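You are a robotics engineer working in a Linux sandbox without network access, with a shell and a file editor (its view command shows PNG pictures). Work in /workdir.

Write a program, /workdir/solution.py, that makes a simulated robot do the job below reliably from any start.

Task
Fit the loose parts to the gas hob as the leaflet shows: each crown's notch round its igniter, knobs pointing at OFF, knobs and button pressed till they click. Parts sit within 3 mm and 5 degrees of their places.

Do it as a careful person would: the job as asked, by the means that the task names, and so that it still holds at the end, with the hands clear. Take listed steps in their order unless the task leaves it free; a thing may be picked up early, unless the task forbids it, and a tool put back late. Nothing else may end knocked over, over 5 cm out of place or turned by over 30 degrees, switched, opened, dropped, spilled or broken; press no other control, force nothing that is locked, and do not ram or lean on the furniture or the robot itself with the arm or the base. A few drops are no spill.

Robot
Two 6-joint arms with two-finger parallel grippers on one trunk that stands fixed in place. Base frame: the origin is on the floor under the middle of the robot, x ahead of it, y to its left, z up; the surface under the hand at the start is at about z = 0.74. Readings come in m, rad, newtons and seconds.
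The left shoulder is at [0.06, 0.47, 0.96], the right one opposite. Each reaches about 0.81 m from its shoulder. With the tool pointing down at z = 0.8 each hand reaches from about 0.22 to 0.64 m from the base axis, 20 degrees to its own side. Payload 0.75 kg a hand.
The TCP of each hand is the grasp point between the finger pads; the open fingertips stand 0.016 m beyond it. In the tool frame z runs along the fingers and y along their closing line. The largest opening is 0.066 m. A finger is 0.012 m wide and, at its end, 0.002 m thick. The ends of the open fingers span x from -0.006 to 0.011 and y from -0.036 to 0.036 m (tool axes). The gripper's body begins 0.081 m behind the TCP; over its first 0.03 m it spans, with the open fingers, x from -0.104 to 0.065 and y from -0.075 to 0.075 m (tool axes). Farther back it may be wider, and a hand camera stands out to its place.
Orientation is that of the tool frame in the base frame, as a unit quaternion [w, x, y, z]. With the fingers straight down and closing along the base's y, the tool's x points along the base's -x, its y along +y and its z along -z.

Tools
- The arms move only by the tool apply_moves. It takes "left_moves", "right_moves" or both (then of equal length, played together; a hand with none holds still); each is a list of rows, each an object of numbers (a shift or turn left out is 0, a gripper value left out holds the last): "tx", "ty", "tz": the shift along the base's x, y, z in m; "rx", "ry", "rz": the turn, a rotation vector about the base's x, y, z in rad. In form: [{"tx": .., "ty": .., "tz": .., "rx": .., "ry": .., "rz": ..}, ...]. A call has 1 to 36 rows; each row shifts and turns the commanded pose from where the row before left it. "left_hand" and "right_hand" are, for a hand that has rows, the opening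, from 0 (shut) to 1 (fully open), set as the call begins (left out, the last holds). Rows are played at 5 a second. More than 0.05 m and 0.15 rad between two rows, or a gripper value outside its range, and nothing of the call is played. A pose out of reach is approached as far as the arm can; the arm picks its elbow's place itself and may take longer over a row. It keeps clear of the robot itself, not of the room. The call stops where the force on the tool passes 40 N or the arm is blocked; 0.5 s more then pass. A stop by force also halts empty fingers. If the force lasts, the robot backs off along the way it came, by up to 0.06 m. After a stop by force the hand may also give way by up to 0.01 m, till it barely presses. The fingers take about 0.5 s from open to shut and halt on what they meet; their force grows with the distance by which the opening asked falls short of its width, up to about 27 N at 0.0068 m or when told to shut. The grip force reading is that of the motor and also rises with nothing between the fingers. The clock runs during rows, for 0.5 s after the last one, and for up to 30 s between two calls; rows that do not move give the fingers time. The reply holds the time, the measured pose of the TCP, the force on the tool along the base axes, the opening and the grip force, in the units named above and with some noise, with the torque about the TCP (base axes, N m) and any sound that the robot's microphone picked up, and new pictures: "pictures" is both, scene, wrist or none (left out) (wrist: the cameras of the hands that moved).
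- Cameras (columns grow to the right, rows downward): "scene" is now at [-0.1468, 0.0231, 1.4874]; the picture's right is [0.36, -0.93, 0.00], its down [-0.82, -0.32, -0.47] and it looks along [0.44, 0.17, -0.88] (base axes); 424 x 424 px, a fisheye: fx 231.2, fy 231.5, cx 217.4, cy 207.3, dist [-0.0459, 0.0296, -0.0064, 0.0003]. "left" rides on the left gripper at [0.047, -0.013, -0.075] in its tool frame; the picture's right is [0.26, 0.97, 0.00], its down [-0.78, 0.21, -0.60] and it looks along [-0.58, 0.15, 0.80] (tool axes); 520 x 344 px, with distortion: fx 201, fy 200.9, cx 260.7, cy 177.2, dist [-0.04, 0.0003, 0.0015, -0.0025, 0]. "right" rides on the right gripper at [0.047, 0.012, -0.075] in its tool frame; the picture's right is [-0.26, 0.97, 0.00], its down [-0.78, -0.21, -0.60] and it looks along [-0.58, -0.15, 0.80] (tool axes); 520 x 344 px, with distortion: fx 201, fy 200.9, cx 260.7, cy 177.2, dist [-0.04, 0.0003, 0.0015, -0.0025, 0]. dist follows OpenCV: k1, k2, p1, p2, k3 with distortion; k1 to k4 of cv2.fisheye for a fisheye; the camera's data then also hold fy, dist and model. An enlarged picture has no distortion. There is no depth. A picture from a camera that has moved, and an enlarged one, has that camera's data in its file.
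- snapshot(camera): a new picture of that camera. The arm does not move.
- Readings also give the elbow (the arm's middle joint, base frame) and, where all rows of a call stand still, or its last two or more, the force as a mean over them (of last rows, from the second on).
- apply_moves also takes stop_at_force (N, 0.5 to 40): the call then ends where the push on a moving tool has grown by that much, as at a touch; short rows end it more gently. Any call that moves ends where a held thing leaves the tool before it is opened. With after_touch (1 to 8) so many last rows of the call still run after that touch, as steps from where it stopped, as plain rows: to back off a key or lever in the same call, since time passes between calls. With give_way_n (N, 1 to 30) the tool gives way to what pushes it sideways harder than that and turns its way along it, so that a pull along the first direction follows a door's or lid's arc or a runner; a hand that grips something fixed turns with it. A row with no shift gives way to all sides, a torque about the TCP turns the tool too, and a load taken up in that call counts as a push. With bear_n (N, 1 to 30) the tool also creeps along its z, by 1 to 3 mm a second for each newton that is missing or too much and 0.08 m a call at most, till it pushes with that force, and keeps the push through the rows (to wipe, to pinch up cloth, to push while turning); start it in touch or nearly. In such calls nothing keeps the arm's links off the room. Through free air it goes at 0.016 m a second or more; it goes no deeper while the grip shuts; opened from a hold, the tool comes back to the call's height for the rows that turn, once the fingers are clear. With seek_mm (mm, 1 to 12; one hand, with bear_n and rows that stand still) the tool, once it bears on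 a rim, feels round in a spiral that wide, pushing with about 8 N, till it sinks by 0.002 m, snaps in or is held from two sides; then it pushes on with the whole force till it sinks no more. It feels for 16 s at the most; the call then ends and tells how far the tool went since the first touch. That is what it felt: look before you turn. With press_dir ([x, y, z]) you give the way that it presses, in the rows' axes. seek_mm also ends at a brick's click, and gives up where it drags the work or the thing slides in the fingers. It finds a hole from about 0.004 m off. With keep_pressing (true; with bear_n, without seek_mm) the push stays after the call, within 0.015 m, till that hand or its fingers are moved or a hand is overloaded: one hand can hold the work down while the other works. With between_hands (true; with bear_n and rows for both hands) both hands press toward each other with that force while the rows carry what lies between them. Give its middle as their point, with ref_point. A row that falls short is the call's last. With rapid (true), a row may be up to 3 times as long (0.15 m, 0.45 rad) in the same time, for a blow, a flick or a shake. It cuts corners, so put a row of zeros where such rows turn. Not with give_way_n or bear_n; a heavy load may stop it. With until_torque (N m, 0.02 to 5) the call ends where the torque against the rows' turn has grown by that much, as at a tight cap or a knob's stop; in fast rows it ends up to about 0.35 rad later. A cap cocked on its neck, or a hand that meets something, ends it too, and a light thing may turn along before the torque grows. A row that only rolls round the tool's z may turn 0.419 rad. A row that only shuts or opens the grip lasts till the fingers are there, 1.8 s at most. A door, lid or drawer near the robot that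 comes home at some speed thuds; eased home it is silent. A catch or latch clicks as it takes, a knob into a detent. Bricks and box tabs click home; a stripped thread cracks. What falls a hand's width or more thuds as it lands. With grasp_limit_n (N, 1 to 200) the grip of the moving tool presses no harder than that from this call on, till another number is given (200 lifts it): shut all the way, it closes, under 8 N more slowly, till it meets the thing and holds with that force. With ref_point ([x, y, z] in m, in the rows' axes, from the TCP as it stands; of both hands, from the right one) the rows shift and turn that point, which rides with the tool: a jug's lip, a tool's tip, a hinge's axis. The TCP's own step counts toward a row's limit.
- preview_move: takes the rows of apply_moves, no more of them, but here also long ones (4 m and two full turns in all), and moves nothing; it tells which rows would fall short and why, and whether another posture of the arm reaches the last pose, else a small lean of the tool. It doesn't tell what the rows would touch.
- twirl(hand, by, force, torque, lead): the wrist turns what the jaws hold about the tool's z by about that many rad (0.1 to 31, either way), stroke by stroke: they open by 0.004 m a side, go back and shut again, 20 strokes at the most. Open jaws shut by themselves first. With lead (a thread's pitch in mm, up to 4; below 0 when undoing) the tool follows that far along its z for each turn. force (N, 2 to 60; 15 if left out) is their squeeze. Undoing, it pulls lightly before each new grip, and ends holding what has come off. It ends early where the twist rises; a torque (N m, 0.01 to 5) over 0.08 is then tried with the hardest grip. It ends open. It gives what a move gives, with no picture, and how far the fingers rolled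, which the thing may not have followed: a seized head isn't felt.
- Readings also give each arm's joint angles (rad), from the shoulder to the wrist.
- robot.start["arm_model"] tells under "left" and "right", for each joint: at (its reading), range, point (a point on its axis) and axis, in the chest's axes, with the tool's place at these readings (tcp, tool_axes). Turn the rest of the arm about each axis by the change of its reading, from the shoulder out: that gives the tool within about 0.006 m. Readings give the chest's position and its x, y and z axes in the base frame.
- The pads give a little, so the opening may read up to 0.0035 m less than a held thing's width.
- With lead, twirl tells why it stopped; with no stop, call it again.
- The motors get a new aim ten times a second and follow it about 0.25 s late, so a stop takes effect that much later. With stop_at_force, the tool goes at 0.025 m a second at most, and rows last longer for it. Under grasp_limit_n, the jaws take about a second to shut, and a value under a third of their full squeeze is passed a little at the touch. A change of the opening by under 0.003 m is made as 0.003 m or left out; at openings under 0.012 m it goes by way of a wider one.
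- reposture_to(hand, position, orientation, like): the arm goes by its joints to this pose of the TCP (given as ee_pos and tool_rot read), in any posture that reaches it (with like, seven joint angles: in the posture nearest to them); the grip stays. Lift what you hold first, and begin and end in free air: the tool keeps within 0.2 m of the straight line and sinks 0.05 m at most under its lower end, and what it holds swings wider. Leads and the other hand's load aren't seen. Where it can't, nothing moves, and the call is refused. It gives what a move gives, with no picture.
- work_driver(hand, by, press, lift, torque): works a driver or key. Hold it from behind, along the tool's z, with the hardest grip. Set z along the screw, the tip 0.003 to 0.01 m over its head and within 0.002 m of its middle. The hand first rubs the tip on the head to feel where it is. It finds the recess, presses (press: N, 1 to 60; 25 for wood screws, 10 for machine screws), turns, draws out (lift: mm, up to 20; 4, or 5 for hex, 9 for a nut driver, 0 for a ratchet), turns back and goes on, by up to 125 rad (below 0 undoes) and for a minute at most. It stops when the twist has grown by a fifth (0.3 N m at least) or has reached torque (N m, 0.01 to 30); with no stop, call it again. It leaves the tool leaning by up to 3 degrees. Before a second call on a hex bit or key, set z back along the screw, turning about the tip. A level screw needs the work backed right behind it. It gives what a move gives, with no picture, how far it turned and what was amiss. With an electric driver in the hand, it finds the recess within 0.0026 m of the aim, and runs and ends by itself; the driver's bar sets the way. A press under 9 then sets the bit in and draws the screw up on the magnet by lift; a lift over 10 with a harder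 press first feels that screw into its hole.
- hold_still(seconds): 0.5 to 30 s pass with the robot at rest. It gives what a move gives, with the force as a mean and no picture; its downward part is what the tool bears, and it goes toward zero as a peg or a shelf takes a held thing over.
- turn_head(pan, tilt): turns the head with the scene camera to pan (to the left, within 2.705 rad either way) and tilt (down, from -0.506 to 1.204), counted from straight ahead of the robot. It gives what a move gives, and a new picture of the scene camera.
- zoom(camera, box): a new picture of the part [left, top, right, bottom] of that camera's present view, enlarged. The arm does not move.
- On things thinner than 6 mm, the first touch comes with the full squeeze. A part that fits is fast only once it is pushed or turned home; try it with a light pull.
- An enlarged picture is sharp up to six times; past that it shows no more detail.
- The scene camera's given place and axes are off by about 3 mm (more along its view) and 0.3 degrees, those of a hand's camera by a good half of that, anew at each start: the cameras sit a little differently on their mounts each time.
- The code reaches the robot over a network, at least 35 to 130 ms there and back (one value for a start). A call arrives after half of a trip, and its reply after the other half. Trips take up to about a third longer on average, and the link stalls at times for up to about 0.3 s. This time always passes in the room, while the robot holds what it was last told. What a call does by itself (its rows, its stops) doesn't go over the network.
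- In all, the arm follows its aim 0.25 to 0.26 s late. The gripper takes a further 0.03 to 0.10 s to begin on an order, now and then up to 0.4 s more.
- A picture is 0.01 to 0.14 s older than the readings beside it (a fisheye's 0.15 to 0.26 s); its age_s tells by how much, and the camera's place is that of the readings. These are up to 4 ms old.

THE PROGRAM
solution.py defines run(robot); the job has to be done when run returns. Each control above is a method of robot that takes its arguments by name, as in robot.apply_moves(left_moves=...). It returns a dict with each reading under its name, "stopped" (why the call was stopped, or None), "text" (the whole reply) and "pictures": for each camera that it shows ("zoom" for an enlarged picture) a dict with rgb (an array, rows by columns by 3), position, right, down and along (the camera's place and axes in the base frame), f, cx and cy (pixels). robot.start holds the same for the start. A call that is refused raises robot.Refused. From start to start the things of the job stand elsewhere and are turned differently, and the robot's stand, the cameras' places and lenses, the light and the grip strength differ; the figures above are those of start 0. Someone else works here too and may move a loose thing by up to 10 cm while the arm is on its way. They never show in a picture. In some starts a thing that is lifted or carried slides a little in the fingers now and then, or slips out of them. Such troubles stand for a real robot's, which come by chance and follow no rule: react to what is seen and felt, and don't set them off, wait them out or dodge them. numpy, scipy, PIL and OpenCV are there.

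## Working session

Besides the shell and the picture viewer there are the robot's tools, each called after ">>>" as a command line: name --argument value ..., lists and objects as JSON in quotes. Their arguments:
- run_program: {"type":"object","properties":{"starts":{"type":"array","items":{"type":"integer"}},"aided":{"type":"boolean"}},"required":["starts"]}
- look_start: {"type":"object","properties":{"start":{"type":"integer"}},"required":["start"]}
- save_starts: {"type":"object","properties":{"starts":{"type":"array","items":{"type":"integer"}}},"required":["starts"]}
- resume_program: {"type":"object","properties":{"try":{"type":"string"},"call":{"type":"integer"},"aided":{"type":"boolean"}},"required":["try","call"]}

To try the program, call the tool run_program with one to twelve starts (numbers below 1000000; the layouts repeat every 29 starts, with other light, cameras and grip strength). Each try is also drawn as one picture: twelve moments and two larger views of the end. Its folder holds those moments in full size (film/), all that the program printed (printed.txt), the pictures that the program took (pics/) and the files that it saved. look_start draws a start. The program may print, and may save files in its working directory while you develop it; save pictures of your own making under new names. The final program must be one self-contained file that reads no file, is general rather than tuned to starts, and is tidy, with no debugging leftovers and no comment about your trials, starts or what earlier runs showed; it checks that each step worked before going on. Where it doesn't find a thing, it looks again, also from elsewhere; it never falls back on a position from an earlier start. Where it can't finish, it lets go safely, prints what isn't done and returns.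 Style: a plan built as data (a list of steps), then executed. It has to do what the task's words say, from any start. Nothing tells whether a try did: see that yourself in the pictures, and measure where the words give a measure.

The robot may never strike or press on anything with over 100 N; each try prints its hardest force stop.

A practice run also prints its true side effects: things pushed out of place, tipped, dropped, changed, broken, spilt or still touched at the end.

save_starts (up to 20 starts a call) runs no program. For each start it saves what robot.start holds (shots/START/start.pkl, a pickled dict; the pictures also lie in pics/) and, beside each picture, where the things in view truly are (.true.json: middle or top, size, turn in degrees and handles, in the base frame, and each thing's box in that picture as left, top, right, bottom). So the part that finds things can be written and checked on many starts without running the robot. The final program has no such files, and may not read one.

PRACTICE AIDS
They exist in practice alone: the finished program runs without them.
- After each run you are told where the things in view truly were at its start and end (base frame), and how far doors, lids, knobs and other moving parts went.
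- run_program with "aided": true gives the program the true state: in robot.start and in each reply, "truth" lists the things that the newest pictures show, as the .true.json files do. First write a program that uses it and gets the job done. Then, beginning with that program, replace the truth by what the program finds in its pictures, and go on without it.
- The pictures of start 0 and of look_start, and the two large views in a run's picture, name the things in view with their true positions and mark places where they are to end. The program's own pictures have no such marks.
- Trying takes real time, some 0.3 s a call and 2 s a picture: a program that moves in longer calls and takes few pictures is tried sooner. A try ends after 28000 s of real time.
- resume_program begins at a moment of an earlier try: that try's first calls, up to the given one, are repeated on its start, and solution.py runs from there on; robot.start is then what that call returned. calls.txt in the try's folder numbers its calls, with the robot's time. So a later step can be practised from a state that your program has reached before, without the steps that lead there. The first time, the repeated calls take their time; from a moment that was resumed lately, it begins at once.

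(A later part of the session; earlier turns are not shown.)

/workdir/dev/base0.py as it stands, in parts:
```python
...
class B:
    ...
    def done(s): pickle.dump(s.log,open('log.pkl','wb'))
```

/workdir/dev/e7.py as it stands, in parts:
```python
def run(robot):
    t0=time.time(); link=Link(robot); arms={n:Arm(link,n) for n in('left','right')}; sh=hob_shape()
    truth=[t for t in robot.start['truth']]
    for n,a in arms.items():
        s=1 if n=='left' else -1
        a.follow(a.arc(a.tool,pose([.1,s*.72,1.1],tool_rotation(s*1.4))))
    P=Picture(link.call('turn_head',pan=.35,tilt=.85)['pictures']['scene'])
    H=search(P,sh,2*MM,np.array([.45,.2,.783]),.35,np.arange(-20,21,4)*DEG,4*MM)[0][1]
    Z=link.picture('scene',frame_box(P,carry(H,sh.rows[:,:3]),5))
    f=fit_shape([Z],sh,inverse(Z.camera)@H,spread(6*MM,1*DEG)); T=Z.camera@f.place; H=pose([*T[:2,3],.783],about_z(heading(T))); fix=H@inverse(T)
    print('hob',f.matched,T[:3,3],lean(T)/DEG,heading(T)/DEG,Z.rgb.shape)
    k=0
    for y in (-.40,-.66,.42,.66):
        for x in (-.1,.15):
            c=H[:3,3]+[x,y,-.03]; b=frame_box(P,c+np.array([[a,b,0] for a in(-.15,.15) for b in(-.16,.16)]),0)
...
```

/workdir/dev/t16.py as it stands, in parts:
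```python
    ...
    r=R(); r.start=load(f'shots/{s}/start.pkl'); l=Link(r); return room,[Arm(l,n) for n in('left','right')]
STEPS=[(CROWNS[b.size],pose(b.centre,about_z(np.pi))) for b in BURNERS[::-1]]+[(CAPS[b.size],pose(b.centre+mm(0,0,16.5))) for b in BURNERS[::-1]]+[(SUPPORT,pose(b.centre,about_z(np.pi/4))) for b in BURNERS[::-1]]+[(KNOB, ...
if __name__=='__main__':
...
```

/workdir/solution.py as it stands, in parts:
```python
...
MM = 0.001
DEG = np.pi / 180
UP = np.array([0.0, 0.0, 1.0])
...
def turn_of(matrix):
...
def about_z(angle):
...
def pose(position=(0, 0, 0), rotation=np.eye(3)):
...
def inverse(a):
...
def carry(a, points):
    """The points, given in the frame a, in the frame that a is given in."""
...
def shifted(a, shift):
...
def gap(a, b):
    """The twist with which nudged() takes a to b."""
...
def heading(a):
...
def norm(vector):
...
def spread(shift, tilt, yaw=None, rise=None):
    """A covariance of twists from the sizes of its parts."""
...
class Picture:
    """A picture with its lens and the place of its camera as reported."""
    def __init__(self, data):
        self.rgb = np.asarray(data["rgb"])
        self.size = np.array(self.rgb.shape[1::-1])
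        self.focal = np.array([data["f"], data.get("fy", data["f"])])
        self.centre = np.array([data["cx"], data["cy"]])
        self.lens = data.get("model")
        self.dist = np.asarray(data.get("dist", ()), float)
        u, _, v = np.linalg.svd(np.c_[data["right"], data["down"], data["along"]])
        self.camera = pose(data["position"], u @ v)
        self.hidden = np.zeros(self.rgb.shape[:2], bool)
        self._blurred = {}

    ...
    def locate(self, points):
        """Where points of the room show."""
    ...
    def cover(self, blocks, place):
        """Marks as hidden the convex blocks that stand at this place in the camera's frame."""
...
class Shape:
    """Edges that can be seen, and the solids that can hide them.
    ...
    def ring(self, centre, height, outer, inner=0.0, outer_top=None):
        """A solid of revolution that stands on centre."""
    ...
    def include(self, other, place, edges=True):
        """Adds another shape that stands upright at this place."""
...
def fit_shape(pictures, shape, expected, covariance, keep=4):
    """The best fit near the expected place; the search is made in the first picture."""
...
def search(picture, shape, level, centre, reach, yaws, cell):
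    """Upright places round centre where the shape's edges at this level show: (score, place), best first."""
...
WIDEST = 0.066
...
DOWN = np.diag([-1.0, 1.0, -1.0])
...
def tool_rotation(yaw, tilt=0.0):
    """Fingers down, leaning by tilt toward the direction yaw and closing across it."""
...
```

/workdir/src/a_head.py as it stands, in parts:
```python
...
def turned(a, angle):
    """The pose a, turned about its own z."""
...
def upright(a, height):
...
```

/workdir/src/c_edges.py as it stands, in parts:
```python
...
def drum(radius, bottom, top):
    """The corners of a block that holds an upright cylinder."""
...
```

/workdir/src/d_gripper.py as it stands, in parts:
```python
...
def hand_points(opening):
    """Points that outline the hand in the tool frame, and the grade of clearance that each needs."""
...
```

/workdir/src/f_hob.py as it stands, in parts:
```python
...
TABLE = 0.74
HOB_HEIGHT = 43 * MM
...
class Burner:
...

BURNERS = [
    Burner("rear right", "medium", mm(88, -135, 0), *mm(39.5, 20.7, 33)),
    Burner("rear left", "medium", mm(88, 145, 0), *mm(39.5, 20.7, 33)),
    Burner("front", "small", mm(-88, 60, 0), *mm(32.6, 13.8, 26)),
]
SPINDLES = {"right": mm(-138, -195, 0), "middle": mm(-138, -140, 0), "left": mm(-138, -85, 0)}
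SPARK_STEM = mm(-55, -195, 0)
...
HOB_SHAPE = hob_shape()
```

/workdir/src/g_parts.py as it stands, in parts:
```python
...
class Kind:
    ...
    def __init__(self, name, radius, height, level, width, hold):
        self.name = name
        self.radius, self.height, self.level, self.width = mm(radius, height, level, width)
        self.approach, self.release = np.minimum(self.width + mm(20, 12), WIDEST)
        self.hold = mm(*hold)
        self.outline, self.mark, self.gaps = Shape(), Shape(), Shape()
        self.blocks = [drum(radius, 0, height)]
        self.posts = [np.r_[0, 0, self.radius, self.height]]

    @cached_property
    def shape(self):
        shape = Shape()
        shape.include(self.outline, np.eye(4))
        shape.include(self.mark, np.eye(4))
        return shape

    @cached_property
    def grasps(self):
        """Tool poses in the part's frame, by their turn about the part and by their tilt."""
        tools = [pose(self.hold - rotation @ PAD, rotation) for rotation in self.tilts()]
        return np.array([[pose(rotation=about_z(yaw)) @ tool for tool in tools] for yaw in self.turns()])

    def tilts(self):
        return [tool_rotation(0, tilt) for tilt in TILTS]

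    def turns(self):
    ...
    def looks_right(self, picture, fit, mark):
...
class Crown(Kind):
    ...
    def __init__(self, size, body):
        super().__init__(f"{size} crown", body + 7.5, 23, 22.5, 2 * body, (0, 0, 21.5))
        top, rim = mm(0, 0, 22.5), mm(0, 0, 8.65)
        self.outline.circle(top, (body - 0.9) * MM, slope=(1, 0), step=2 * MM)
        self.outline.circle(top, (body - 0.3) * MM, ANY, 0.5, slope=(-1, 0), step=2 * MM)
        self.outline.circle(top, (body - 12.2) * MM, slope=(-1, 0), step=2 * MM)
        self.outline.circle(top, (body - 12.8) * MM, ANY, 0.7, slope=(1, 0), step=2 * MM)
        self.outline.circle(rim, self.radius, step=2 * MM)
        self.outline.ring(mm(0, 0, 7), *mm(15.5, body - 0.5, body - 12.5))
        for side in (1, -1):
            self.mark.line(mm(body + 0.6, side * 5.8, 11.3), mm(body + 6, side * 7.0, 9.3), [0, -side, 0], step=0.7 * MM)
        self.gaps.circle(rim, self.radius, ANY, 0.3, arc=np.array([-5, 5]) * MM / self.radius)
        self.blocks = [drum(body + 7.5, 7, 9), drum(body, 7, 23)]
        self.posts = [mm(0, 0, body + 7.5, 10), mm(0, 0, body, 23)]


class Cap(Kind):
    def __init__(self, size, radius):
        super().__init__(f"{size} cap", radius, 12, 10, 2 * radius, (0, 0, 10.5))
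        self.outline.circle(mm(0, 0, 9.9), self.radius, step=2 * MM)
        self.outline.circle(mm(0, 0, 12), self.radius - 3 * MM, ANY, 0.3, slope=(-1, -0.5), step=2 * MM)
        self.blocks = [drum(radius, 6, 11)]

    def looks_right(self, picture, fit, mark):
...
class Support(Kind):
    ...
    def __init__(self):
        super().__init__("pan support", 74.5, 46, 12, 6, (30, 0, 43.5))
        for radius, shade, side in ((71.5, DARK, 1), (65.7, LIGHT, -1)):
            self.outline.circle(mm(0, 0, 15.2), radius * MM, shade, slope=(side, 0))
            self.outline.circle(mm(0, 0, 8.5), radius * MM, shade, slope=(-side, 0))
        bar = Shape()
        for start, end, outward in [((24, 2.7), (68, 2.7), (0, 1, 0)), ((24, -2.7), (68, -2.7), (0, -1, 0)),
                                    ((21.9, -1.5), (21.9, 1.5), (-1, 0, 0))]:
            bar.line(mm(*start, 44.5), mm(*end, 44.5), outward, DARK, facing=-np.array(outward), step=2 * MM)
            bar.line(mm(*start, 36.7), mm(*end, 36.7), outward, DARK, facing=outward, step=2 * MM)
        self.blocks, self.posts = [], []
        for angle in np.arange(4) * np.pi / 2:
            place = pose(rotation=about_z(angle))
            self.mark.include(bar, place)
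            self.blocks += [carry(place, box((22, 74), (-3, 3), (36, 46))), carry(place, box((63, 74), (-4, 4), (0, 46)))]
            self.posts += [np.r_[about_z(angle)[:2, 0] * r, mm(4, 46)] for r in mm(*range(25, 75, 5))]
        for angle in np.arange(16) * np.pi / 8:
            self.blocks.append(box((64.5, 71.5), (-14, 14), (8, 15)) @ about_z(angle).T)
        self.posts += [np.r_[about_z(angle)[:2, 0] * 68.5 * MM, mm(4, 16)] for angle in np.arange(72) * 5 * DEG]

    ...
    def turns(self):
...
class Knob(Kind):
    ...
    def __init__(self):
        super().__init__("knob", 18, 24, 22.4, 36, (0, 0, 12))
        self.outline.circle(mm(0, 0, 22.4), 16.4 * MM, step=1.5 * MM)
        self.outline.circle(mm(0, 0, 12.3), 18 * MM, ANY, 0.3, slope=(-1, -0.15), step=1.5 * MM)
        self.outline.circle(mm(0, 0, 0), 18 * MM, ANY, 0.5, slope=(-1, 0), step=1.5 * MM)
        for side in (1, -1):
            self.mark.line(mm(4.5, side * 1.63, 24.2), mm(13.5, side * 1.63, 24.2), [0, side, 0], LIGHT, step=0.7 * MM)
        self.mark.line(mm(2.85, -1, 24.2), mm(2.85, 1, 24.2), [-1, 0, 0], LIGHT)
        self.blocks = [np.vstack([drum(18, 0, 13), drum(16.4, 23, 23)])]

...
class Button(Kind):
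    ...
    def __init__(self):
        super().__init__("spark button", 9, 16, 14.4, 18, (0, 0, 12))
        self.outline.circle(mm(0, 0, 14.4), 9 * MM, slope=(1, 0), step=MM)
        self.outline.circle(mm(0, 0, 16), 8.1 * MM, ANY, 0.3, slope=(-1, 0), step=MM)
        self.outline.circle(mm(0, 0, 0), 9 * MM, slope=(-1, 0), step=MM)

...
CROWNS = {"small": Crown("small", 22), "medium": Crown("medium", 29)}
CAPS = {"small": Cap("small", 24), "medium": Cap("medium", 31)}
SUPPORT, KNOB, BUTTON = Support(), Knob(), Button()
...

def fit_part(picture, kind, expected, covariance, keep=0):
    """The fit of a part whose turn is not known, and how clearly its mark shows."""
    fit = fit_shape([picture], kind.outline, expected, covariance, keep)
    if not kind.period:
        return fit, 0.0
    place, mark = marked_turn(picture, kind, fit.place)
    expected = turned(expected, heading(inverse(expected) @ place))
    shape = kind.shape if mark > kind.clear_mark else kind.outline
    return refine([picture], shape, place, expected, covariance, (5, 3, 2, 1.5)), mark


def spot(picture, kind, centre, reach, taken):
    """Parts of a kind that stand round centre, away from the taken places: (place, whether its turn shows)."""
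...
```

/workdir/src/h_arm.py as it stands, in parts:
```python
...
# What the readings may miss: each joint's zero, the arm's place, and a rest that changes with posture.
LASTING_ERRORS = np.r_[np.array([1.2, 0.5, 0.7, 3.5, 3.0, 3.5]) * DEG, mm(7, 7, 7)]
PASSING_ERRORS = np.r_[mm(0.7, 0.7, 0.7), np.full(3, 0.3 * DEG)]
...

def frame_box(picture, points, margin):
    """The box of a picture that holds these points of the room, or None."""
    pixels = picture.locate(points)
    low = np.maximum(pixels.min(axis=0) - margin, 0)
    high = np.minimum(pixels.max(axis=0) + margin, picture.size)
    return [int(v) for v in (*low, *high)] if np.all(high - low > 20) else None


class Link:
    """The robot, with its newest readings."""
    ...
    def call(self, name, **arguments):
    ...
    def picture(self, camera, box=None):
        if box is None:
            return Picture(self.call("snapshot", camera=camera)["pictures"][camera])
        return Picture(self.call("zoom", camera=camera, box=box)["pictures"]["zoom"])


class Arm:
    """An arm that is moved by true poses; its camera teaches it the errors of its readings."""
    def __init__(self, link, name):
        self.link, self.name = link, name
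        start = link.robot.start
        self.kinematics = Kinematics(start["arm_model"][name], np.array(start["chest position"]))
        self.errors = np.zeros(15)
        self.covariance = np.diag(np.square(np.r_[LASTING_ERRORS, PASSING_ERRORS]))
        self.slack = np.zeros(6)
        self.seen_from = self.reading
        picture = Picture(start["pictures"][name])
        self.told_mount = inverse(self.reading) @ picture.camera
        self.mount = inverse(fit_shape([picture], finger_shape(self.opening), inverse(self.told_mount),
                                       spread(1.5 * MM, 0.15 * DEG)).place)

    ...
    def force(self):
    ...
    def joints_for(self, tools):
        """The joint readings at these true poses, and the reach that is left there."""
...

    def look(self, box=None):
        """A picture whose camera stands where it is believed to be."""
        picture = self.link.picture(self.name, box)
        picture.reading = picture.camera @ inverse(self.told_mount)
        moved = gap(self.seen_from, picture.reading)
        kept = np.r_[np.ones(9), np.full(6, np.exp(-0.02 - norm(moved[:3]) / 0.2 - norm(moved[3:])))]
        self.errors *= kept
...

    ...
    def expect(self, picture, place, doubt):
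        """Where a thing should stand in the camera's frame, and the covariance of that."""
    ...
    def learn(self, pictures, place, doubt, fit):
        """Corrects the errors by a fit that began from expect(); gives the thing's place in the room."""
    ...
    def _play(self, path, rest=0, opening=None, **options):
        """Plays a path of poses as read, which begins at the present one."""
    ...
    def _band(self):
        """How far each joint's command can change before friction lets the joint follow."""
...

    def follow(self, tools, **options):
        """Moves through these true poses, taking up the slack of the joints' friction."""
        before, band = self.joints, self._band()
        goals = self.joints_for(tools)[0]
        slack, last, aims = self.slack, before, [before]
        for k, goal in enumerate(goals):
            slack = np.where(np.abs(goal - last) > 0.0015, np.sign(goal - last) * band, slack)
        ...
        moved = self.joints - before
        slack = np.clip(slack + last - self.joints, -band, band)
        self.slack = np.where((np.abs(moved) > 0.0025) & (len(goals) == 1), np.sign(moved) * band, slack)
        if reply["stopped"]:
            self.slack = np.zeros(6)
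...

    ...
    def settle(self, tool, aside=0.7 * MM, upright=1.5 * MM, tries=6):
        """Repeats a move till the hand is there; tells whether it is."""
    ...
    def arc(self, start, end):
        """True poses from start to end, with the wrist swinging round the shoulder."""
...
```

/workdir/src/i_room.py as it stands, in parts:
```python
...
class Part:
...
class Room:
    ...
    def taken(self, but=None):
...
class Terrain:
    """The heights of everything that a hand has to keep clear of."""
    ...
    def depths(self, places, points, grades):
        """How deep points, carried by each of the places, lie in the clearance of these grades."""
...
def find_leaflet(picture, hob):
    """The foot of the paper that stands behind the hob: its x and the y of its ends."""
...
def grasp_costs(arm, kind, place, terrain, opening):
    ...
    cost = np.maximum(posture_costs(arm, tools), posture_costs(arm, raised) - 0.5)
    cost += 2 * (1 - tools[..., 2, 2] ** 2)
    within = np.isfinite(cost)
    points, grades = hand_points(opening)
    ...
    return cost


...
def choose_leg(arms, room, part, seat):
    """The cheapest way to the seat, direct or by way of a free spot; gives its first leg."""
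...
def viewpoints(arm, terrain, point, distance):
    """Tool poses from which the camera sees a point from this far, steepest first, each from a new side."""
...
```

```bash
cd /workdir && python3 - <<'EOF'
p='src/g_parts.py'; s=open(p).read()
s=s.replace('''        tools = [pose(self.hold - rotation @ PAD, rotation) for rotation in self.tilts()]
        return np.array([[pose(rotation=about_z(yaw)) @ tool for tool in tools] for yaw in self.turns()])

    def tilts(self):
        return [tool_rotation(0, tilt) for tilt in TILTS]
''','''        tools = [pose(hold - rotation @ PAD, rotation) for hold, rotation in self.holds()]
        return np.array([[pose(rotation=about_z(yaw)) @ tool for tool in tools] for yaw in self.turns()])

    def holds(self):
        return [(self.hold * UP, tool_rotation(0, tilt)) for tilt in TILTS]
''')
s=s.replace('''        self.radius, self.height, self.level, self.width = mm(radius, height, level, width)
''','''        self.radius, self.height, self.level, self.width, self.hold = mm(radius, height, level, width, hold)
''')
s=s.replace('''        self.hold = mm(*hold)
''','')
s=s.replace("2 * body, (0, 0, 21.5))","2 * body, 21.5)").replace("2 * radius, (0, 0, 10.5))","2 * radius, 10.5)").replace("6, (30, 0, 43.5))","6, 43.5)").replace("36, (0, 0, 12))","36, 12)").replace("18, (0, 0, 12))","18, 12)")
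s=s.replace('''    def tilts(self):
        return [tool_rotation(yaw, tilt) for yaw in (0, np.pi) for tilt in TILTS]
''','''    def holds(self):
        return [([along, 0, self.hold], tool_rotation(yaw, tilt))
                for along in mm(30, 54) for yaw in (0, np.pi) for tilt in TILTS]
''')
open(p,'w').write(s)
p='src/i_room.py'; s=open(p).read()
s=s.replace('''    cost += 2 * (1 - tools[..., 2, 2] ** 2)
''','''    off_centre = norm((kind.grasps @ np.r_[PAD, 1])[..., :2])
    cost += 2 * (1 - tools[..., 2, 2] ** 2) + (off_centre / 0.05) ** 6
''')
open(p,'w').write(s)

p='src/h_arm.py'; s=open(p).read()
s=s.replace('''        picture = Picture(start["pictures"][name])
        self.told_mount = inverse(self.reading) @ picture.camera
        self.mount = inverse(fit_shape([picture], finger_shape''','''        self.lens = Picture(start["pictures"][name])
        self.told_mount = inverse(self.reading) @ self.lens.camera
        self.mount = inverse(fit_shape([self.lens], finger_shape''')
s=s.replace('''def frame_box(picture, points, margin):
    """The box of a picture that holds these points of the room, or None."""
    pixels = picture.locate(points)
''','''def frame_box(picture, pixels, margin):
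    """The box of a picture that holds these pixels, or None."""
''')
s=s.replace('''    def look(self, box=None):
        """A picture whose camera stands where it is believed to be."""
        picture = self.link.picture(self.name, box)
''','''    def look(self, points=None):
        """A picture, enlarged on the points if there are any, whose camera stands where it is believed to be."""
        box = None
        if points is not None:
            box = frame_box(self.lens, self.lens.pixels(carry(inverse(self.tool @ self.mount), points)), 6)
        picture = self.link.picture(self.name, box)
''')
s=s.replace('''    def follow(self, tools, **options):
        """Moves through these true poses, taking up the slack of the joints' friction."""
        before, band = self.joints, self._band()
        goals = self.joints_for(tools)[0]
        slack, last, aims = self.slack, before, [before]
''','''    def follow(self, tools, touching=False, **options):
        """Moves through these true poses, taking up the slack of the joints' friction.

        After a move that ends in touch, the next one begins by easing the push.
        """
        before, band = self.joints, self._band()
        goals = self.joints_for(tools)[0]
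        slack, last, aims = np.clip(self.slack, -band, band), before, [before]
''')
s=s.replace('''        slack = np.clip(slack + last - self.joints, -band, band)
        self.slack = np.where((np.abs(moved) > 0.0025) & (len(goals) == 1), np.sign(moved) * band, slack)
''','''        self.slack = slack + last - self.joints
        if not touching:
            self.slack = np.where((np.abs(moved) > 0.0025) & (len(goals) == 1),
                                  np.sign(moved) * band, np.clip(self.slack, -band, band))
''')
s=s.replace("3.5, 3.0, 3.5]) * DEG, mm(7, 7, 7)]","3.5, 3.0, 3.5]) * DEG, mm(10, 10, 10)]")
open(p,'w').write(s)
EOF
cat > src/j_job.py <<'EOF'
# --------------------------------------------------------------- the plan

@dataclass(frozen=True, eq=False)
class Step:
    name: str
    kind: Kind
    seat: np.ndarray      # in the hob's frame
    entry: float          # the part goes straight down from this far above its seat


PLAN = [
    *(Step(f"{b.name} crown", CROWNS[b.size], pose(b.centre, about_z(np.pi)), 21 * MM) for b in BURNERS),
    *(Step(f"{b.name} cap", CAPS[b.size], pose(b.centre + mm(0, 0, 16.5)), 11 * MM) for b in BURNERS),
    *(Step(f"{b.name} pan support", SUPPORT, pose(b.centre, about_z(np.pi / 4)), 25 * MM) for b in BURNERS),
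    *(Step(f"{name} knob", KNOB, pose(centre + mm(0, 0, 2.5)), 18 * MM) for name, centre in SPINDLES.items()),
    Step("spark button", BUTTON, pose(SPARK_STEM + mm(0, 0, 2.5)), 14 * MM),
]
KINDS = [SUPPORT, CROWNS["medium"], CROWNS["small"], KNOB, BUTTON, CAPS["medium"], CAPS["small"]]


# ---------------------------------------------------------------- the job

EXACT = np.zeros((6, 6))
LYING = spread(4 * MM, 0.7 * DEG, 10 * DEG, 0.8 * MM)     # the doubt about a part that has been seen before


class Trouble(Exception):
    """Something didn't go as planned; the step is begun again."""


def surroundings(place, radius, height):
    return carry(place, drum(radius / MM, 0, height / MM))


class Job:
    def __init__(self, robot):
        self.link = Link(robot)
        self.arms = [Arm(self.link, name) for name in ("left", "right")]
        self.room = None
        self.head = None          # the head's picture of the table, with the correction of its place
        self.out = list(self.arms)
        self.held = None          # the part in hand, and its place in the tool's frame

    # Getting about

    def travel(self, arm, goal, opening=None):
        """Moves to a pose, as low over everything on the way as is safe."""
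        for other in [other for other in self.out if other is not arm]:
            self.park(other)
        self.out = [arm]
        self.cross(arm, goal, opening)

    def cross(self, arm, goal, opening=None):
        points = hand_points(max(arm.opening, opening or 0))[0]
        part = None
        if self.held:
            part, grip = self.held
            points = np.vstack([points, carry(grip, np.vstack(part.kind.blocks))])
        tools = np.array([arm.tool, *arm.arc(arm.tool, goal)])
        if self.room:
            lift = Terrain(self.room, without=part).depths(tools, points, 3).max(axis=-1)
            needed = ndimage.maximum_filter1d(tools[:, 2, 3] + np.minimum(lift + 6 * MM, 0.1), 3)
            ridge = np.minimum(np.maximum.accumulate(needed), np.maximum.accumulate(needed[::-1])[::-1])
            tools[:, 2, 3] = np.maximum(tools[:, 2, 3], ridge)
        reply = arm.follow([*tools, goal], opening=opening)
        if reply["stopped"]:
            raise Trouble(f"the {arm.name} arm was stopped: {reply['stopped']}")

    def park(self, arm):
        self.cross(arm, pose([0.27, arm.kinematics.shoulder[1], 1.08], DOWN))

    # Finding things

    def find_hob(self):
        for pan, tilt in ((0.35, 0.85), (0.6, 0.75), (0.0, 0.75), (0.35, 1.05)):
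            picture = Picture(self.link.call("turn_head", pan=pan, tilt=tilt)["pictures"]["scene"])
            found = search(picture, HOB_SHAPE, 2 * MM, np.array([0.45, 0.2, TABLE + HOB_HEIGHT]), 0.35,
                           np.arange(-20, 21, 4) * DEG, 4 * MM)
            for _, place in found[:2]:
                box = frame_box(picture, picture.locate(carry(place, HOB_SHAPE.rows[:, :3])), 5)
                close = self.link.picture("scene", box)
                fit = fit_shape([close], HOB_SHAPE, inverse(close.camera) @ place, spread(6 * MM, DEG))
                if fit.matched > 0.4:
                    seen = close.camera @ fit.place
                    hob = upright(seen, TABLE + HOB_HEIGHT)
                    self.head = picture, hob @ inverse(seen)
                    picture.camera = hob @ inverse(seen) @ picture.camera
                    self.room = Room(hob, find_leaflet(picture, hob))
                    return
        raise Trouble("the hob is not to be seen")

    def locate_hand(self, arm, pictures, keep=2):
        """Corrects the arm's readings by the hob, and the parts on it, as these pictures show them."""
        shape = Shape()
        shape.include(HOB_SHAPE, np.eye(4))
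        for part in self.room.parts:
            if self.held and part is self.held[0]:
                continue
            if part.step and part.kind is not SUPPORT:
                shape.include(part.kind.solid, inverse(self.room.hob) @ part.place)
            elif part.place[2, 3] > TABLE + 0.02:
                for picture in pictures:
                    picture.cover(part.kind.blocks, inverse(picture.camera) @ part.place)
        fit = fit_shape(pictures, shape, *arm.expect(pictures[0], self.room.hob, EXACT), keep=keep)
        if fit.matched < 0.35 or fit.count < 40:
            return False
        arm.learn(pictures, self.room.hob, EXACT, fit)
        return True

    def calibrate(self, arm):
        """Learns the errors of an arm's readings from views of the hob, each lower than the last."""
        toward = self.room.hob[:2, 3] - arm.kinematics.shoulder[:2]
        yaw, radius = np.arctan2(toward[1], toward[0]), np.clip(norm(toward) - 0.15, 0.25, 0.52)
        good = 0
        for height, swing, tilt, farther in ((1.02, 0, 0, 0), (0.93, 0.6, 0, 0), (0.93, -0.3, 0.4, 0.08),
                                             (1.0, 0.3, 0.3, 0.04), (0.97, -0.5, 0, 0)):
            spot_below = arm.kinematics.shoulder + about_z(yaw)[:, 0] * (radius + farther)
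            self.travel(arm, pose([*spot_below[:2], height if good else 1.02], tool_rotation(yaw + swing, tilt)))
            good += self.locate_hand(arm, [arm.look()], keep=8)
            if good == 3:
                return
        if not good:
            raise Trouble(f"the {arm.name} camera doesn't find the hob")

    def missing(self):
        return [kind for kind in KINDS
                if sum(part.kind is kind for part in self.room.parts) < sum(step.kind is kind for step in PLAN)]

    def scan(self, picture, centre, reach):
        """Adds to the room the missing parts that a picture shows round centre."""
        corners = centre + reach * np.array([[0, 0, 0], [1, 1, 0], [1, -1, 0], [-1, 1, 0], [-1, -1, 0]])
        for kind in self.missing():
            for floor in np.unique(self.room.floor(corners)):
                for place, turn_known in spot(picture, kind, np.r_[centre[:2], floor], reach, self.room.taken()):
                    if self.room.floor(place[:3, 3]) == floor:
                        self.room.parts.append(Part(kind, place, turn_known))

    def survey_by_head(self):
        picture, correction = self.head
        for y, x in itertools.product((-0.36, -0.58, 0.36, 0.58), (-0.1, 0.04, 0.18)):
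            centre = np.r_[self.room.hob[:2, 3] + [x, y], TABLE]
            box = frame_box(picture, picture.locate(centre + box_corners(0.14)), 0)
            if box and self.missing():
                close = self.link.picture("scene", box)
                close.camera = correction @ close.camera
                self.scan(close, centre, 0.14)

    def survey_by_hands(self, done):
        """Looks over the table with the hands' cameras till done() says that enough has been found."""
        rows = (0.4, 0.58, -0.33, -0.48, -0.63) if SUPPORT in self.missing() else (-0.33, -0.48, -0.63, 0.4, 0.58)
        for side, y, x in itertools.product(range(2), (*rows, -0.12, 0.12), (-0.12, 0.04, 0.19)):
            if done():
                return
            centre = carry(self.room.hob, [x, y, 0])
            centre[2] = self.room.floor(centre)
            if self.view(centre, 0.25, side):
                self.scan(self.out[0].look(centre + box_corners(0.13)), centre, 0.14)

    def view(self, point, distance, side=0, arms=None):
        """Brings a hand's camera to one of the best places for seeing a point; gives the arm."""
        terrain = Terrain(self.room)
        views = [(cost + 0.3 * (arm not in self.out), arm, tool)
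                 for arm in arms or self.arms for cost, tool in viewpoints(arm, terrain, point, distance)]
        if side >= len(views):
            return None
        _, arm, tool = sorted(views, key=lambda view: view[0])[side]
        self.travel(arm, tool, WIDEST)
        return arm

    def measure(self, arm, part, keep=2):
        """Fits a loose part in a close picture; tells whether it lies about where it was."""
        kind = part.kind
        picture = arm.look(surroundings(part.place, kind.radius + 12 * MM, kind.height))
        expected, covariance = arm.expect(picture, part.place, LYING)
        fit, mark = fit_part(picture, kind, expected, covariance, keep)
        if not kind.looks_right(picture, fit, mark):
            return False
        place = turned(part.place, heading(inverse(expected) @ fit.place))
        place = upright(arm.learn([picture], place, LYING, fit), part.place[2, 3])
        if kind.period and mark < kind.clear_mark:
            place[:3, :3] = part.place[:3, :3]
        part.place, part.turn_known = place, part.turn_known or mark >= kind.clear_mark
        return True

    def lose(self, part):
        """Forgets a part that isn't where it was, and looks for it round there."""
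        self.room.parts.remove(part)
        for side in range(3):
            arm = self.view(part.place[:3, 3], 0.25, side)
            if arm and part.kind in self.missing():
                self.scan(arm.look(), part.place[:3, 3], 0.16)
            if part.kind not in self.missing():
                return

    # Handling

    def pick(self, leg):
        arm, part, kind = leg.arm, leg.part, leg.part.kind
        planned = part.place
        self.travel(arm, shifted(planned @ leg.grasp @ pose([0, 0, -0.05]), mm(0, 0, 15)), kind.approach)
        if not self.measure(arm, part):
            self.lose(part)
            raise Trouble(f"the {kind.name} isn't where it was")
        change = gap(planned, part.place)
        if norm(change[:3]) > 15 * MM or norm(change[3:]) > 12 * DEG:
            raise Trouble(f"the {kind.name} lies otherwise than planned for")
        clear = (kind.height - kind.hold + 16 * MM) * UP
        arm.settle(shifted(part.place @ leg.grasp, clear + mm(0, 0, 6)), 2 * MM, 4 * MM)
        if not self.measure(arm, part, keep=0):
            self.lose(part)
            raise Trouble(f"the {kind.name} isn't where it was")
        tool = part.place @ leg.grasp
        arm.settle(shifted(tool, clear), min((kind.approach - kind.width) / 3, 1.2 * MM), 2 * MM)
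        arm.line(tool)
        arm.settle(tool, 1.8 * MM, 1.5 * MM, tries=2)
        arm.grip(0)
        if abs(arm.opening + 1.8 * MM - kind.width) > 2.5 * MM:
            part.failures.append((arm, tool[:3, :3]))
            self.let_go(arm, kind.approach)
            raise Trouble(f"the fingers missed the {kind.name}")
        self.held = part, inverse(arm.tool) @ part.place
        arm.line(shifted(arm.tool, mm(0, 0, 25)))

    def let_go(self, arm, opening):
        arm.line(arm.tool)
        arm.grip(opening)
        self.held = None
        arm.line(shifted(arm.tool, mm(0, 0, 30)))

    def measure_held(self, arm, picture):
        """Finds where the part lies in the hand."""
        part, grip = self.held
        expected = inverse(arm.mount) @ grip
        for doubt, keep in ((spread(1.2 * MM, 2 * DEG), 0), (spread(4 * MM, 8 * DEG), 6)):
            fit = fit_shape([picture], part.kind.shape, expected, doubt, keep)
            if fit.matched > 0.5:
                self.held = part, arm.mount @ fit.place
                return
        raise Trouble(f"the {part.kind.name} doesn't lie in the hand as it should")

    def aim(self, arm, goal):
        """The tool's pose that puts the part in hand on the goal."""
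        part, grip = self.held
        if not part.kind.period:
            goal = turned(goal, heading(inverse(goal) @ arm.tool @ grip))
        return goal @ inverse(grip)

    def put(self, leg, step):
        arm, part, kind = leg.arm, leg.part, leg.part.kind
        entry = (step.entry if leg.final else 10 * MM) * UP
        self.travel(arm, shifted(leg.goal @ inverse(self.held[1]), entry + mm(0, 0, 18)))
        for aside in (2 * MM, 0.7 * MM) if leg.final else (2 * MM,):
            close = arm.look(surroundings(arm.tool @ self.held[1], kind.radius + 10 * MM, kind.height))
            self.measure_held(arm, close)
            if leg.final:
                pictures = [arm.look(), close]
                for picture in pictures:
                    picture.cover(kind.blocks, inverse(arm.mount) @ self.held[1])
                self.locate_hand(arm, pictures)
            arm.settle(shifted(self.aim(arm, leg.goal), entry), aside, 2 * MM)
        arm.line(shifted(self.aim(arm, leg.goal), mm(0, 0, -2)), touching=True)
        if leg.final and kind.clicks:
            self.press(arm)
        part.place = leg.goal
        self.let_go(arm, kind.release)

    def press(self, arm):
        reply = arm._play([arm.reading], rest=20, bear_n=25, press_dir=[0, 0, -1])
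        arm.slack = np.zeros(6)
        return reply

    def check(self, arm, part, step):
        """Whether a picture shows the part on its seat."""
        kind = part.kind
        self.travel(arm, shifted(arm.tool @ pose([0, 0, -0.03]), mm(0, 0, 10)), WIDEST)
        pictures = [arm.look(), arm.look(surroundings(part.place, kind.radius + 15 * MM, kind.height))]
        doubt = spread(2 * MM, 3 * DEG, 4 * DEG, 3 * MM)
        fit = fit_shape(pictures[1:], kind.shape, *arm.expect(pictures[1], part.place, doubt), keep=2)
        for picture in pictures:
            picture.cover(kind.blocks, fit.place)
        self.locate_hand(arm, pictures)
        part.seen = pictures[0].camera @ fit.place
        return True

    # The whole job

    def prepare(self):
        for arm in self.arms:
            self.park(arm)
        self.out = []
        self.find_hob()
        self.survey_by_head()
        for arm in self.arms[::-1]:
            self.calibrate(arm)
        self.survey_by_hands(lambda: not self.missing())

    def do(self, step):
        seat = self.room.hob @ step.seat
        for _ in range(10):
            try:
                parts = [part for part in self.room.parts if part.kind is step.kind and not part.step]
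                if not parts:
                    self.survey_by_hands(lambda: step.kind not in self.missing())
                    continue
                leg = min((choose_leg(self.arms, self.room, part, seat) for part in parts), key=lambda leg: leg.cost)
                if not np.isfinite(leg.cost):
                    return False
                self.pick(leg)
                self.put(leg, step)
                if leg.final and self.check(leg.arm, leg.part, step):
                    leg.part.step = step
                    return True
            except Trouble as trouble:
                print(f"{step.name}: {trouble}")
                if self.held:
                    self.let_go(self.out[0], WIDEST)
        return False


def box_corners(half):
    return half * np.array([[1, 1, 0], [1, -1, 0], [-1, 1, 0], [-1, -1, 0]])


def run(robot):
    job = Job(robot)
    job.prepare()
    for step in PLAN:
        if not job.do(step):
            print(f"Not done: {step.name}")
    for arm in job.arms:
        job.park(arm)
EOF
python3 - <<'EOF'
p='/workdir/src/g_parts.py'; s=open(p).read()
s=s.replace('''    @cached_property
    def grasps(self):''','''    @cached_property
    def solid(self):
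        """The part as it hides the hob, with those of its edges that are sharp."""
        shape = Shape()
        shape.ring(mm(0, 0, 0), self.height - 1.5 * MM, self.radius - 2 * MM)
        return shape

    @cached_property
    def grasps(self):''')
open(p,'w').write(s)
p='/workdir/src/j_job.py'; s=open(p).read()
s=s.replace('''            if part.step and part.kind is not SUPPORT:
                shape.include(part.kind.solid, inverse(self.room.hob) @ part.place)
            elif part.place''','''            if part.place''')
s=s.replace('''        shape = Shape()
        shape.include(HOB_SHAPE, np.eye(4))
        for part in self.room.parts:''','''        shape = HOB_SHAPE
        for part in self.room.parts:''')
open(p,'w').write(s)
p='/workdir/src/g_parts.py'; s=open(p).read()
a=s.index('    @cached_property\n    def solid'); b=s.index('    @cached_property\n    def grasps')
s=s[:a]+s[b:]
open(p,'w').write(s)
p='/workdir/src/f_hob.py'; s=open(p).read()
a=s.index('BURNERS = ['); b=s.index('SPINDLES =')
s=s[:a]+'''BURNERS = [
    Burner("front", "small", mm(-88, 60, 0), *mm(32.6, 13.8, 26)),
    Burner("rear left", "medium", mm(88, 145, 0), *mm(39.5, 20.7, 33)),
    Burner("rear right", "medium", mm(88, -135, 0), *mm(39.5, 20.7, 33)),
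]
'''+s[b:]
open(p,'w').write(s)
EOF
sed -i 's/BURNERS\[::-1\]/BURNERS/g' dev/t16.py
cat > dev/hook.py <<'EOF'

# ---- debug hooks (never part of the final program)
import pickle, time, functools, traceback
np.set_printoptions(precision=4, suppress=True, linewidth=200)
_log = open('log.txt', 'w'); _st = dict(n=0, calls=0, pic=0, t0=time.time(), job=None, depth=0)
def LOG(*a): print('%4d' % _st['calls'], ' ' * _st['depth'], *a, file=_log, flush=True)
def md(g): return '[' + ' '.join('%.1f' % v for v in np.asarray(g) * [1e3, 1e3, 1e3, 57.3, 57.3, 57.3][:len(g)]) + ']'
def _dump(p):
    d = {k: v for k, v in p.__dict__.items() if k not in ('rgb', '_blurred', 'hidden')}; d['hidden'] = np.packbits(p.hidden); return d
def _wrap(owner, name, after=None, before=None):
    f = getattr(owner, name) if not isinstance(owner, dict) else owner.get(name)
    if f is None: return
    def g(*a, **k):
        pre = before(*a, **k) if before else None
        _st['depth'] += 1
        try: r = f(*a, **k)
        finally: _st['depth'] -= 1
        if after: after(r, pre, *a, **k)
        return r
    if isinstance(owner, dict): owner[name] = g
    else: setattr(owner, name, g)
def _call(r, pre, self, name, **k):
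    _st['calls'] += 1
    if r.get('stopped'): LOG('STOPPED', name, r['stopped'])
    for line in r.get('text', '').split('\n'):
        if any(w in line.lower() for w in ('sound', 'click', 'thud', 'heard', 'short', 'went', 'felt')): LOG('TEXT', line[:220])
    if 'truth' in r: _st['truth'] = r['truth']
_wrap(Link, 'call', _call)
def _pic(r, pre, self, camera, box=None):
    r.number = _st['calls']; r.name = camera if box is None else 'zoom'
_wrap(Link, 'picture', _pic)
_fits = open('fits.pkl', 'wb')
def _sname(shape):
    if shape is HOB_SHAPE: return 'hob'
    for k in KINDS:
        if shape is k.shape or shape is k.outline: return k.name
    return 'other'
def _rec(pics, shape, fit, e, c, note=''):
    if not hasattr(pics[0], 'number'): return
    pickle.dump(dict(pics=[_dump(p) for p in pics], shape=_sname(shape), rows=shape.rows if _sname(shape) == 'other' else None, solids=shape.solids, place=fit.place, e=e, c=c, matched=fit.matched, count=fit.count, note=note, call=_st['calls']), _fits); _fits.flush()
    R = np.kron(np.eye(2), pics[0].camera[:3, :3])
    LOG('fit', pics[0].number, _sname(shape), 'm%.2f n%.0f' % (fit.matched, fit.count), md(R @ gap(e, fit.place)), note)
def _fs(r, pre, pics, shape, e, c, *a, **k):
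    if not _st.get('inpart'): _rec(pics, shape, r, e, c)
_wrap(globals(), 'fit_shape', _fs)
def _fp0(*a, **k): _st['inpart'] = True
def _fp(r, pre, pic, kind, e, c, *a, **k):
    _st['inpart'] = False
    ok = kind.looks_right(pic, *r)
    if ok or not _st.get('inspot'): _rec([pic], kind.shape, r[0], e, c, 'mark %.2f %s' % (r[1], 'ok' if ok else 'NO'))
_wrap(globals(), 'fit_part', _fp, _fp0)
def _sp0(*a, **k): _st['inspot'] = True
def _sp(r, pre, pic, kind, *a, **k):
    _st['inspot'] = False
_wrap(globals(), 'spot', _sp, _sp0)
def _mv(r, pre, self, tool, *a, **k):
    LOG('settle' if isinstance(r, bool) else 'line', r if isinstance(r, bool) else '', md(gap(tool, self.tool)), 'F', self.force.round(0), 'n', _st['calls'] - pre) if (isinstance(r, bool) or not _st.get('insettle')) else None
    if isinstance(r, bool): _st['insettle'] = False
def _se0(*a, **k): _st['insettle'] = True; return _st['calls']
_wrap(Arm, 'settle', _mv, _se0); _wrap(Arm, 'line', _mv, lambda *a, **k: _st['calls'])
_wrap(Arm, 'grip', lambda r, pre, self, o, **k: LOG('grip %.1f -> %.1f' % (o * 1e3, self.opening * 1e3), md(gap(pre, self.tool))), lambda self, *a, **k: self.tool)
def _rel(job, p): return md(np.r_[(inverse(job.room.hob) @ p)[:3, 3], turn_of(p[:3, :3])])
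_wrap(Job, 'cross', lambda r, pre, self, arm, goal, *a, **k: LOG('cross', arm.name, goal[:3, 3].round(3), 'miss', md(gap(goal, arm.tool))))
def _leg(self, leg, *a):
    t = leg.part.place @ leg.grasp
    LOG('LEG', leg.arm.name, leg.part.kind.name, 'from', _rel(self, leg.part.place), 'to', _rel(self, leg.goal), 'final' if leg.final else 'relay', 'cost %.1f tilt %.0f' % (leg.cost, np.arcsin(-t[2, 0]) / DEG), 'q', leg.arm.joints_for(t)[0].round(2))
_wrap(Job, 'pick', None, _leg)
_wrap(Job, 'do', lambda r, pre, self, step: LOG('END', step.name, r, '%.0fs' % (time.time() - _st['t0'])), lambda self, step: LOG('STEP', step.name))
def _prep(r, pre, self):
    LOG('hob', self.room.hob[:3, 3], '%.2f' % (heading(self.room.hob) / DEG), 'leaflet', np.round(self.room.leaflet, 3), [a.errors[:9].round(3) for a in self.arms])
    for p in self.room.parts: LOG('part', p.kind.name, _rel(self, p.place), p.turn_known)
_wrap(Job, 'prepare', _prep)
_wrap(Job, 'press', lambda r, pre, self, arm, *a, **k: LOG('press', md(gap(pre, arm.tool)), arm.force.round(0), r['text'][-400:].replace('\n', ' | ') if isinstance(r, dict) else r), lambda self, arm, *a, **k: arm.tool)
_wrap(Job, 'check', lambda r, pre, self, arm, part, step, *a, **k: LOG('CHECK', step.name, r, md(gap(self.room.hob @ step.seat, getattr(part, 'seen', part.place)))))
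_Tr = Trouble.__init__
def _tr(self, *a): _Tr(self, *a); LOG('TROUBLE', *a)
Trouble.__init__ = _tr
EOF
cat > dev/mk.sh <<'EOF'
#!/bin/sh
# mk.sh            -> final solution.py ; mk.sh dbg [extra.py] -> with debug hooks
cd /workdir; cat src/[a-z]_*.py | python3 -c "import sys; open('solution.py','w').write(sys.stdin.read().rstrip()+'\n')"
if [ "$1" = dbg ]; then cat dev/hook.py $2 >> solution.py; fi
python3 -c "import ast; ast.parse(open('solution.py').read())"
EOF
chmod +x dev/mk.sh; for f in src/*.py; do tail -c 3 $f | od -c | head -1; done; printf '\n\n' >> src/i_room.py; dev/mk.sh dbg; python3 -c "exec(open('solution.py').read())"; rm -f log.txt fits.pkl; python3 dev/t16.py 11
```

```text
0000000  \n  \n  \n
0000000  \n  \n  \n
0000000  \n  \n  \n
0000000  \n  \n  \n
0000000  \n  \n  \n
0000000  \n  \n  \n
0000000  \n  \n  \n
0000000  \n  \n  \n
0000000  \n  \n  \n
0000000   m   )  \n
11 [0.44 0.4 ] l8:0.6 l0:0.1 l24:2.4 r8:2.1>l0:0.2 r0:1.9>l0:0.2 r24:2.9>l0:0.2 l0:0.3 l8:0.7 l40:8.0>l0:0.3 l8:0.6 r0:2.0>l0:0.2 r8:2.1>l0:0.3 -- 12s
```

>>> run_program --starts '[9,2,13]'

```text
start 9: the program ran to its end; ended at 5093 s after 2217 calls; force stops 1, the hardest at 48 N; side effects: none; picture: runs/015_start9/film.png
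truly, at the start (base frame, m): medium burner crown middle [0.532, 0.031, 0.751], turned -5.0 degrees; medium burner cap middle [0.286, -0.206, 0.746], turned -32.0 degrees; pan support middle [0.348, 0.725, 0.763], turned -88.0 degrees; medium burner crown middle [0.299, 0.055, 0.751], turned 178.0 degrees; medium burner cap middle [0.549, -0.209, 0.746], turned 112.0 degrees; pan support middle [0.561, 0.704, 0.763], turned -84.0 degrees; small burner crown middle [0.43, 0.023, 0.751], turned -97.0 degrees; small burner cap middle [0.457, -0.066, 0.746], turned -170.0 degrees; pan support middle [0.483, 0.9, 0.763], turned -88.0 degrees; hob knob middle [0.267, -0.041, 0.752], turned -98.0 degrees; hob knob middle [0.326, -0.045, 0.752], turned 94.0 degrees; hob knob middle [0.396, -0.176, 0.752], turned -111.0 degrees; spark button cap middle [0.607, -0.071, 0.748], turned -56.0 degrees; gas hob middle [0.44, 0.35, 0.773], turned -90.0 degrees
truly, at the end (base frame, m): medium burner crown middle [0.528, 0.216, 0.798], turned -90.0 degrees; pan support middle [0.353, 0.409, 0.809], turned -180.0 degrees; medium burner crown middle [0.528, 0.495, 0.798], turned -90.0 degrees; medium burner cap middle [0.528, 0.497, 0.822], turned -128.0 degrees; pan support middle [0.529, 0.214, 0.809], turned 180.0 degrees; small burner crown middle [0.351, 0.41, 0.798], turned -88.0 degrees; small burner cap middle [0.351, 0.409, 0.81], turned 42.0 degrees; pan support middle [0.531, 0.494, 0.815], turned -91.0 degrees; hob knob middle [0.302, 0.155, 0.801], turned -77.0 degrees; hob knob middle [0.302, 0.21, 0.801], turned -90.0 degrees; hob knob middle [0.302, 0.265, 0.801], turned -92.0 degrees; spark button cap middle [0.385, 0.155, 0.797], turned 37.0 degrees; gas hob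 middle [0.44, 0.35, 0.773], turned -90.0 degrees
front crown: the small crown doesn't lie in the hand as it should
front crown: the small crown isn't where it was
Not done: front crown
front cap: the small cap isn't where it was
rear left cap: the left arm was stopped: stopped in row 22 (left hand): the held thing left the tool; the commanded pose is now the measured one
rear left cap: the medium cap isn't where it was
Not done: rear right cap
rear left pan support: the pan support isn't where it was
rear right pan support: the pan support isn't where it was
rear right pan support: the pan support isn't where it was
rear right pan support: the pan support isn't where it was
rear right pan support: the pan support isn't where it was
rear right pan support: the pan support isn't where it was
rear right pan support: the pan support isn't where it was
rear right pan support: the pan support isn't where it was
rear right pan support: the pan support isn't where it was

start 2: the program ran to its end; ended at 1052 s after 641 calls; force stops 0; side effects: none; picture: runs/015_start2/film.png
truly, at the start (base frame, m): medium burner crown middle [0.517, 0.073, 0.751], turned 71.0 degrees; medium burner cap middle [0.682, -0.108, 0.746], turned -143.0 degrees; pan support middle [0.345, 0.773, 0.763], turned -96.0 degrees; medium burner crown middle [0.31, 0.054, 0.751], turned -150.0 degrees; medium burner cap middle [0.541, -0.077, 0.746], turned -131.0 degrees; pan support middle [0.582, 0.757, 0.763], turned -71.0 degrees; small burner crown middle [0.408, 0.032, 0.751], turned -92.0 degrees; small burner cap middle [0.422, -0.164, 0.746], turned 1.0 degrees; pan support middle [0.423, 0.948, 0.763], turned 179.0 degrees; hob knob middle [0.278, -0.118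, 0.752], turned 172.0 degrees; hob knob middle [0.423, -0.231, 0.752], turned -169.0 degrees; hob knob middle [0.386, -0.071, 0.752], turned -7.0 degrees; spark button cap middle [0.29, -0.211, 0.748], turned -165.0 degrees; gas hob middle [0.44, 0.4, 0.773], turned -90.0 degrees
truly, at the end (base frame, m): medium burner crown middle [0.528, 0.264, 0.798], turned -91.0 degrees; medium burner cap middle [0.682, -0.108, 0.746], turned -143.0 degrees; pan support middle [0.353, 0.46, 0.809], turned -180.0 degrees; medium burner crown middle [0.528, 0.546, 0.798], turned -91.0 degrees; medium burner cap middle [0.34, 0.047, 0.746], turned -115.0 degrees; pan support middle [0.582, 0.757, 0.763], turned -71.0 degrees; small burner crown middle [0.353, 0.46, 0.798], turned -89.0 degrees; small burner cap middle [0.279, 0.009, 0.746], turned 17.0 degrees; pan support middle [0.529, 0.546, 0.809], turned 180.0 degrees; hob knob middle [0.302, 0.315, 0.801], turned -96.0 degrees; hob knob middle [0.284, 0.234, 0.803], turned 5.0 degrees; hob knob middle [0.302, 0.205, 0.802], turned -87.0 degrees; spark button cap middle [0.322, -0.011, 0.748], turned 164.0 degrees; gas hob middle [0.44, 0.4, 0.773], turned -90.0 degrees
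ont cap: the small cap isn't where it was
front cap: the small cap isn't where it was
front cap: the small cap isn't where it was
front cap: the small cap isn't where it was
front cap: the small cap isn't where it was
front cap: the small cap isn't where it was
front cap: the small cap isn't where it was
front cap: the small cap isn't where it was
front cap: the small cap isn't where it was
Not done: front cap
rear left cap: the medium cap isn't where it was
rear left cap: the medium cap isn't where it was
rear left cap: the medium cap isn't where it was
rear left cap: the medium cap isn't where it was
rear left cap: the medium cap isn't where it was
rear left cap: the medium cap isn't where it was
rear left cap: the medium cap isn't where it was
rear left cap: the medium cap isn't where it was
rear left cap: the medium cap isn't where it was
Not done: rear left cap
rear right cap: the medium cap isn't where it was
rear right cap: the medium cap isn't where it was
rear right cap: the medium cap isn't where it was
rear right cap: the medium cap isn't where it was
rear right cap: the medium cap isn't where it was
rear right cap: the medium cap isn't where it was
rear right cap: the medium cap isn't where it was
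rear right cap: the medium cap isn't where it was
rear right cap: the medium cap isn't where it was
rear right cap: the medium cap isn't where it was
Not done: rear right cap
rear right pan support: the pan support isn't where it was
rear right pan support: the pan support isn't where it was
rear right pan support: the pan support isn't where it was
rear right pan support: the pan support isn't where it was
rear right pan support: the pan support isn't where it was
rear right pan support: the pan support isn't where it was
rear right pan support: the pan support isn't where it was
rear right pan support: the pan support isn't where it was
rear right pan support: the pan support isn't where it was
rear right pan support: the pan support isn't where it was
Not done: rear right pan support
spark button: the spark button isn't where it was
spark button: the spark button isn't where it was
spark button: the spark button isn't where it was
spark button: the spark button isn't where it was
spark button: the spark button isn't where it was
spark button: the spark button isn't where it was
spark button: the spark button isn't where it was
spark button: the spark button isn't where it was
spark button: the spark button isn't where it was
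Not done: spark button

start 13: the program ran to its end; ended at 819 s after 625 calls; force stops 0; side effects: none; picture: runs/015_start13/film.png
truly, at the start (base frame, m): medium burner crown middle [0.563, -0.024, 0.751], turned 177.0 degrees; medium burner cap middle [0.684, -0.155, 0.746], turned -39.0 degrees; pan support middle [0.38, 0.657, 0.763], turned -84.0 degrees; medium burner crown middle [0.35, -0.017, 0.751], turned -134.0 degrees; medium burner cap middle [0.447, -0.315, 0.746], turned -58.0 degrees; pan support middle [0.57, 0.643, 0.763], turned -78.0 degrees; small burner crown middle [0.468, -0.007, 0.751], turned -103.0 degrees; small burner cap middle [0.359, -0.128, 0.746], turned -14.0 degrees; pan support middle [0.44, 0.853, 0.763], turned -137.0 degrees; hob knob middle [0.308, -0.205, 0.752], turned -171.0 degrees; hob knob middle [0.427, -0.207, 0.752], turned 39.0 degrees; hob knob middle [0.511, -0.176, 0.752], turned -145.0 degrees; spark button cap middle [0.481, -0.117, 0.748], turned -44.0 degrees; gas hob middle [0.49, 0.3, 0.773], turned -90.0 degrees
truly, at the end (base frame, m): medium burner crown middle [0.579, 0.165, 0.798], turned -93.0 degrees; medium burner cap middle [0.579, 0.165, 0.81], turned 61.0 degrees; pan support middle [0.403, 0.359, 0.809], turned -180.0 degrees; medium burner crown middle [0.578, 0.446, 0.798], turned -90.0 degrees; medium burner cap middle [0.578, 0.447, 0.81], turned 92.0 degrees; pan support middle [0.57, 0.643, 0.763], turned -78.0 degrees; small burner cap middle [0.403, 0.36, 0.81], turned 47.0 degrees; pan support middle [0.578, 0.444, 0.809], turned 90.0 degrees; hob knob middle [0.352, 0.16, 0.801], turned -92.0 degrees; hob knob middle [0.352, 0.215, 0.801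], turned -109.0 degrees; hob knob middle [0.352, 0.105, 0.801], turned -73.0 degrees; spark button cap middle [0.435, 0.105, 0.798], turned -2.0 degrees; gas hob middle [0.49, 0.3, 0.773], turned -90.0 degrees
rear right crown: the medium crown isn't where it was
rear left pan support: the pan support isn't where it was
rear right pan support: the pan support isn't where it was
rear right pan support: the pan support isn't where it was
rear right pan support: the pan support isn't where it was
rear right pan support: the pan support isn't where it was
rear right pan support: the pan support isn't where it was
rear right pan support: the pan support isn't where it was
rear right pan support: the pan support isn't where it was
rear right pan support: the pan support isn't where it was
rear right pan support: the pan support isn't where it was
rear right pan support: the pan support isn't where it was
Not done: rear right pan support
right knob: the knob isn't where it was
```

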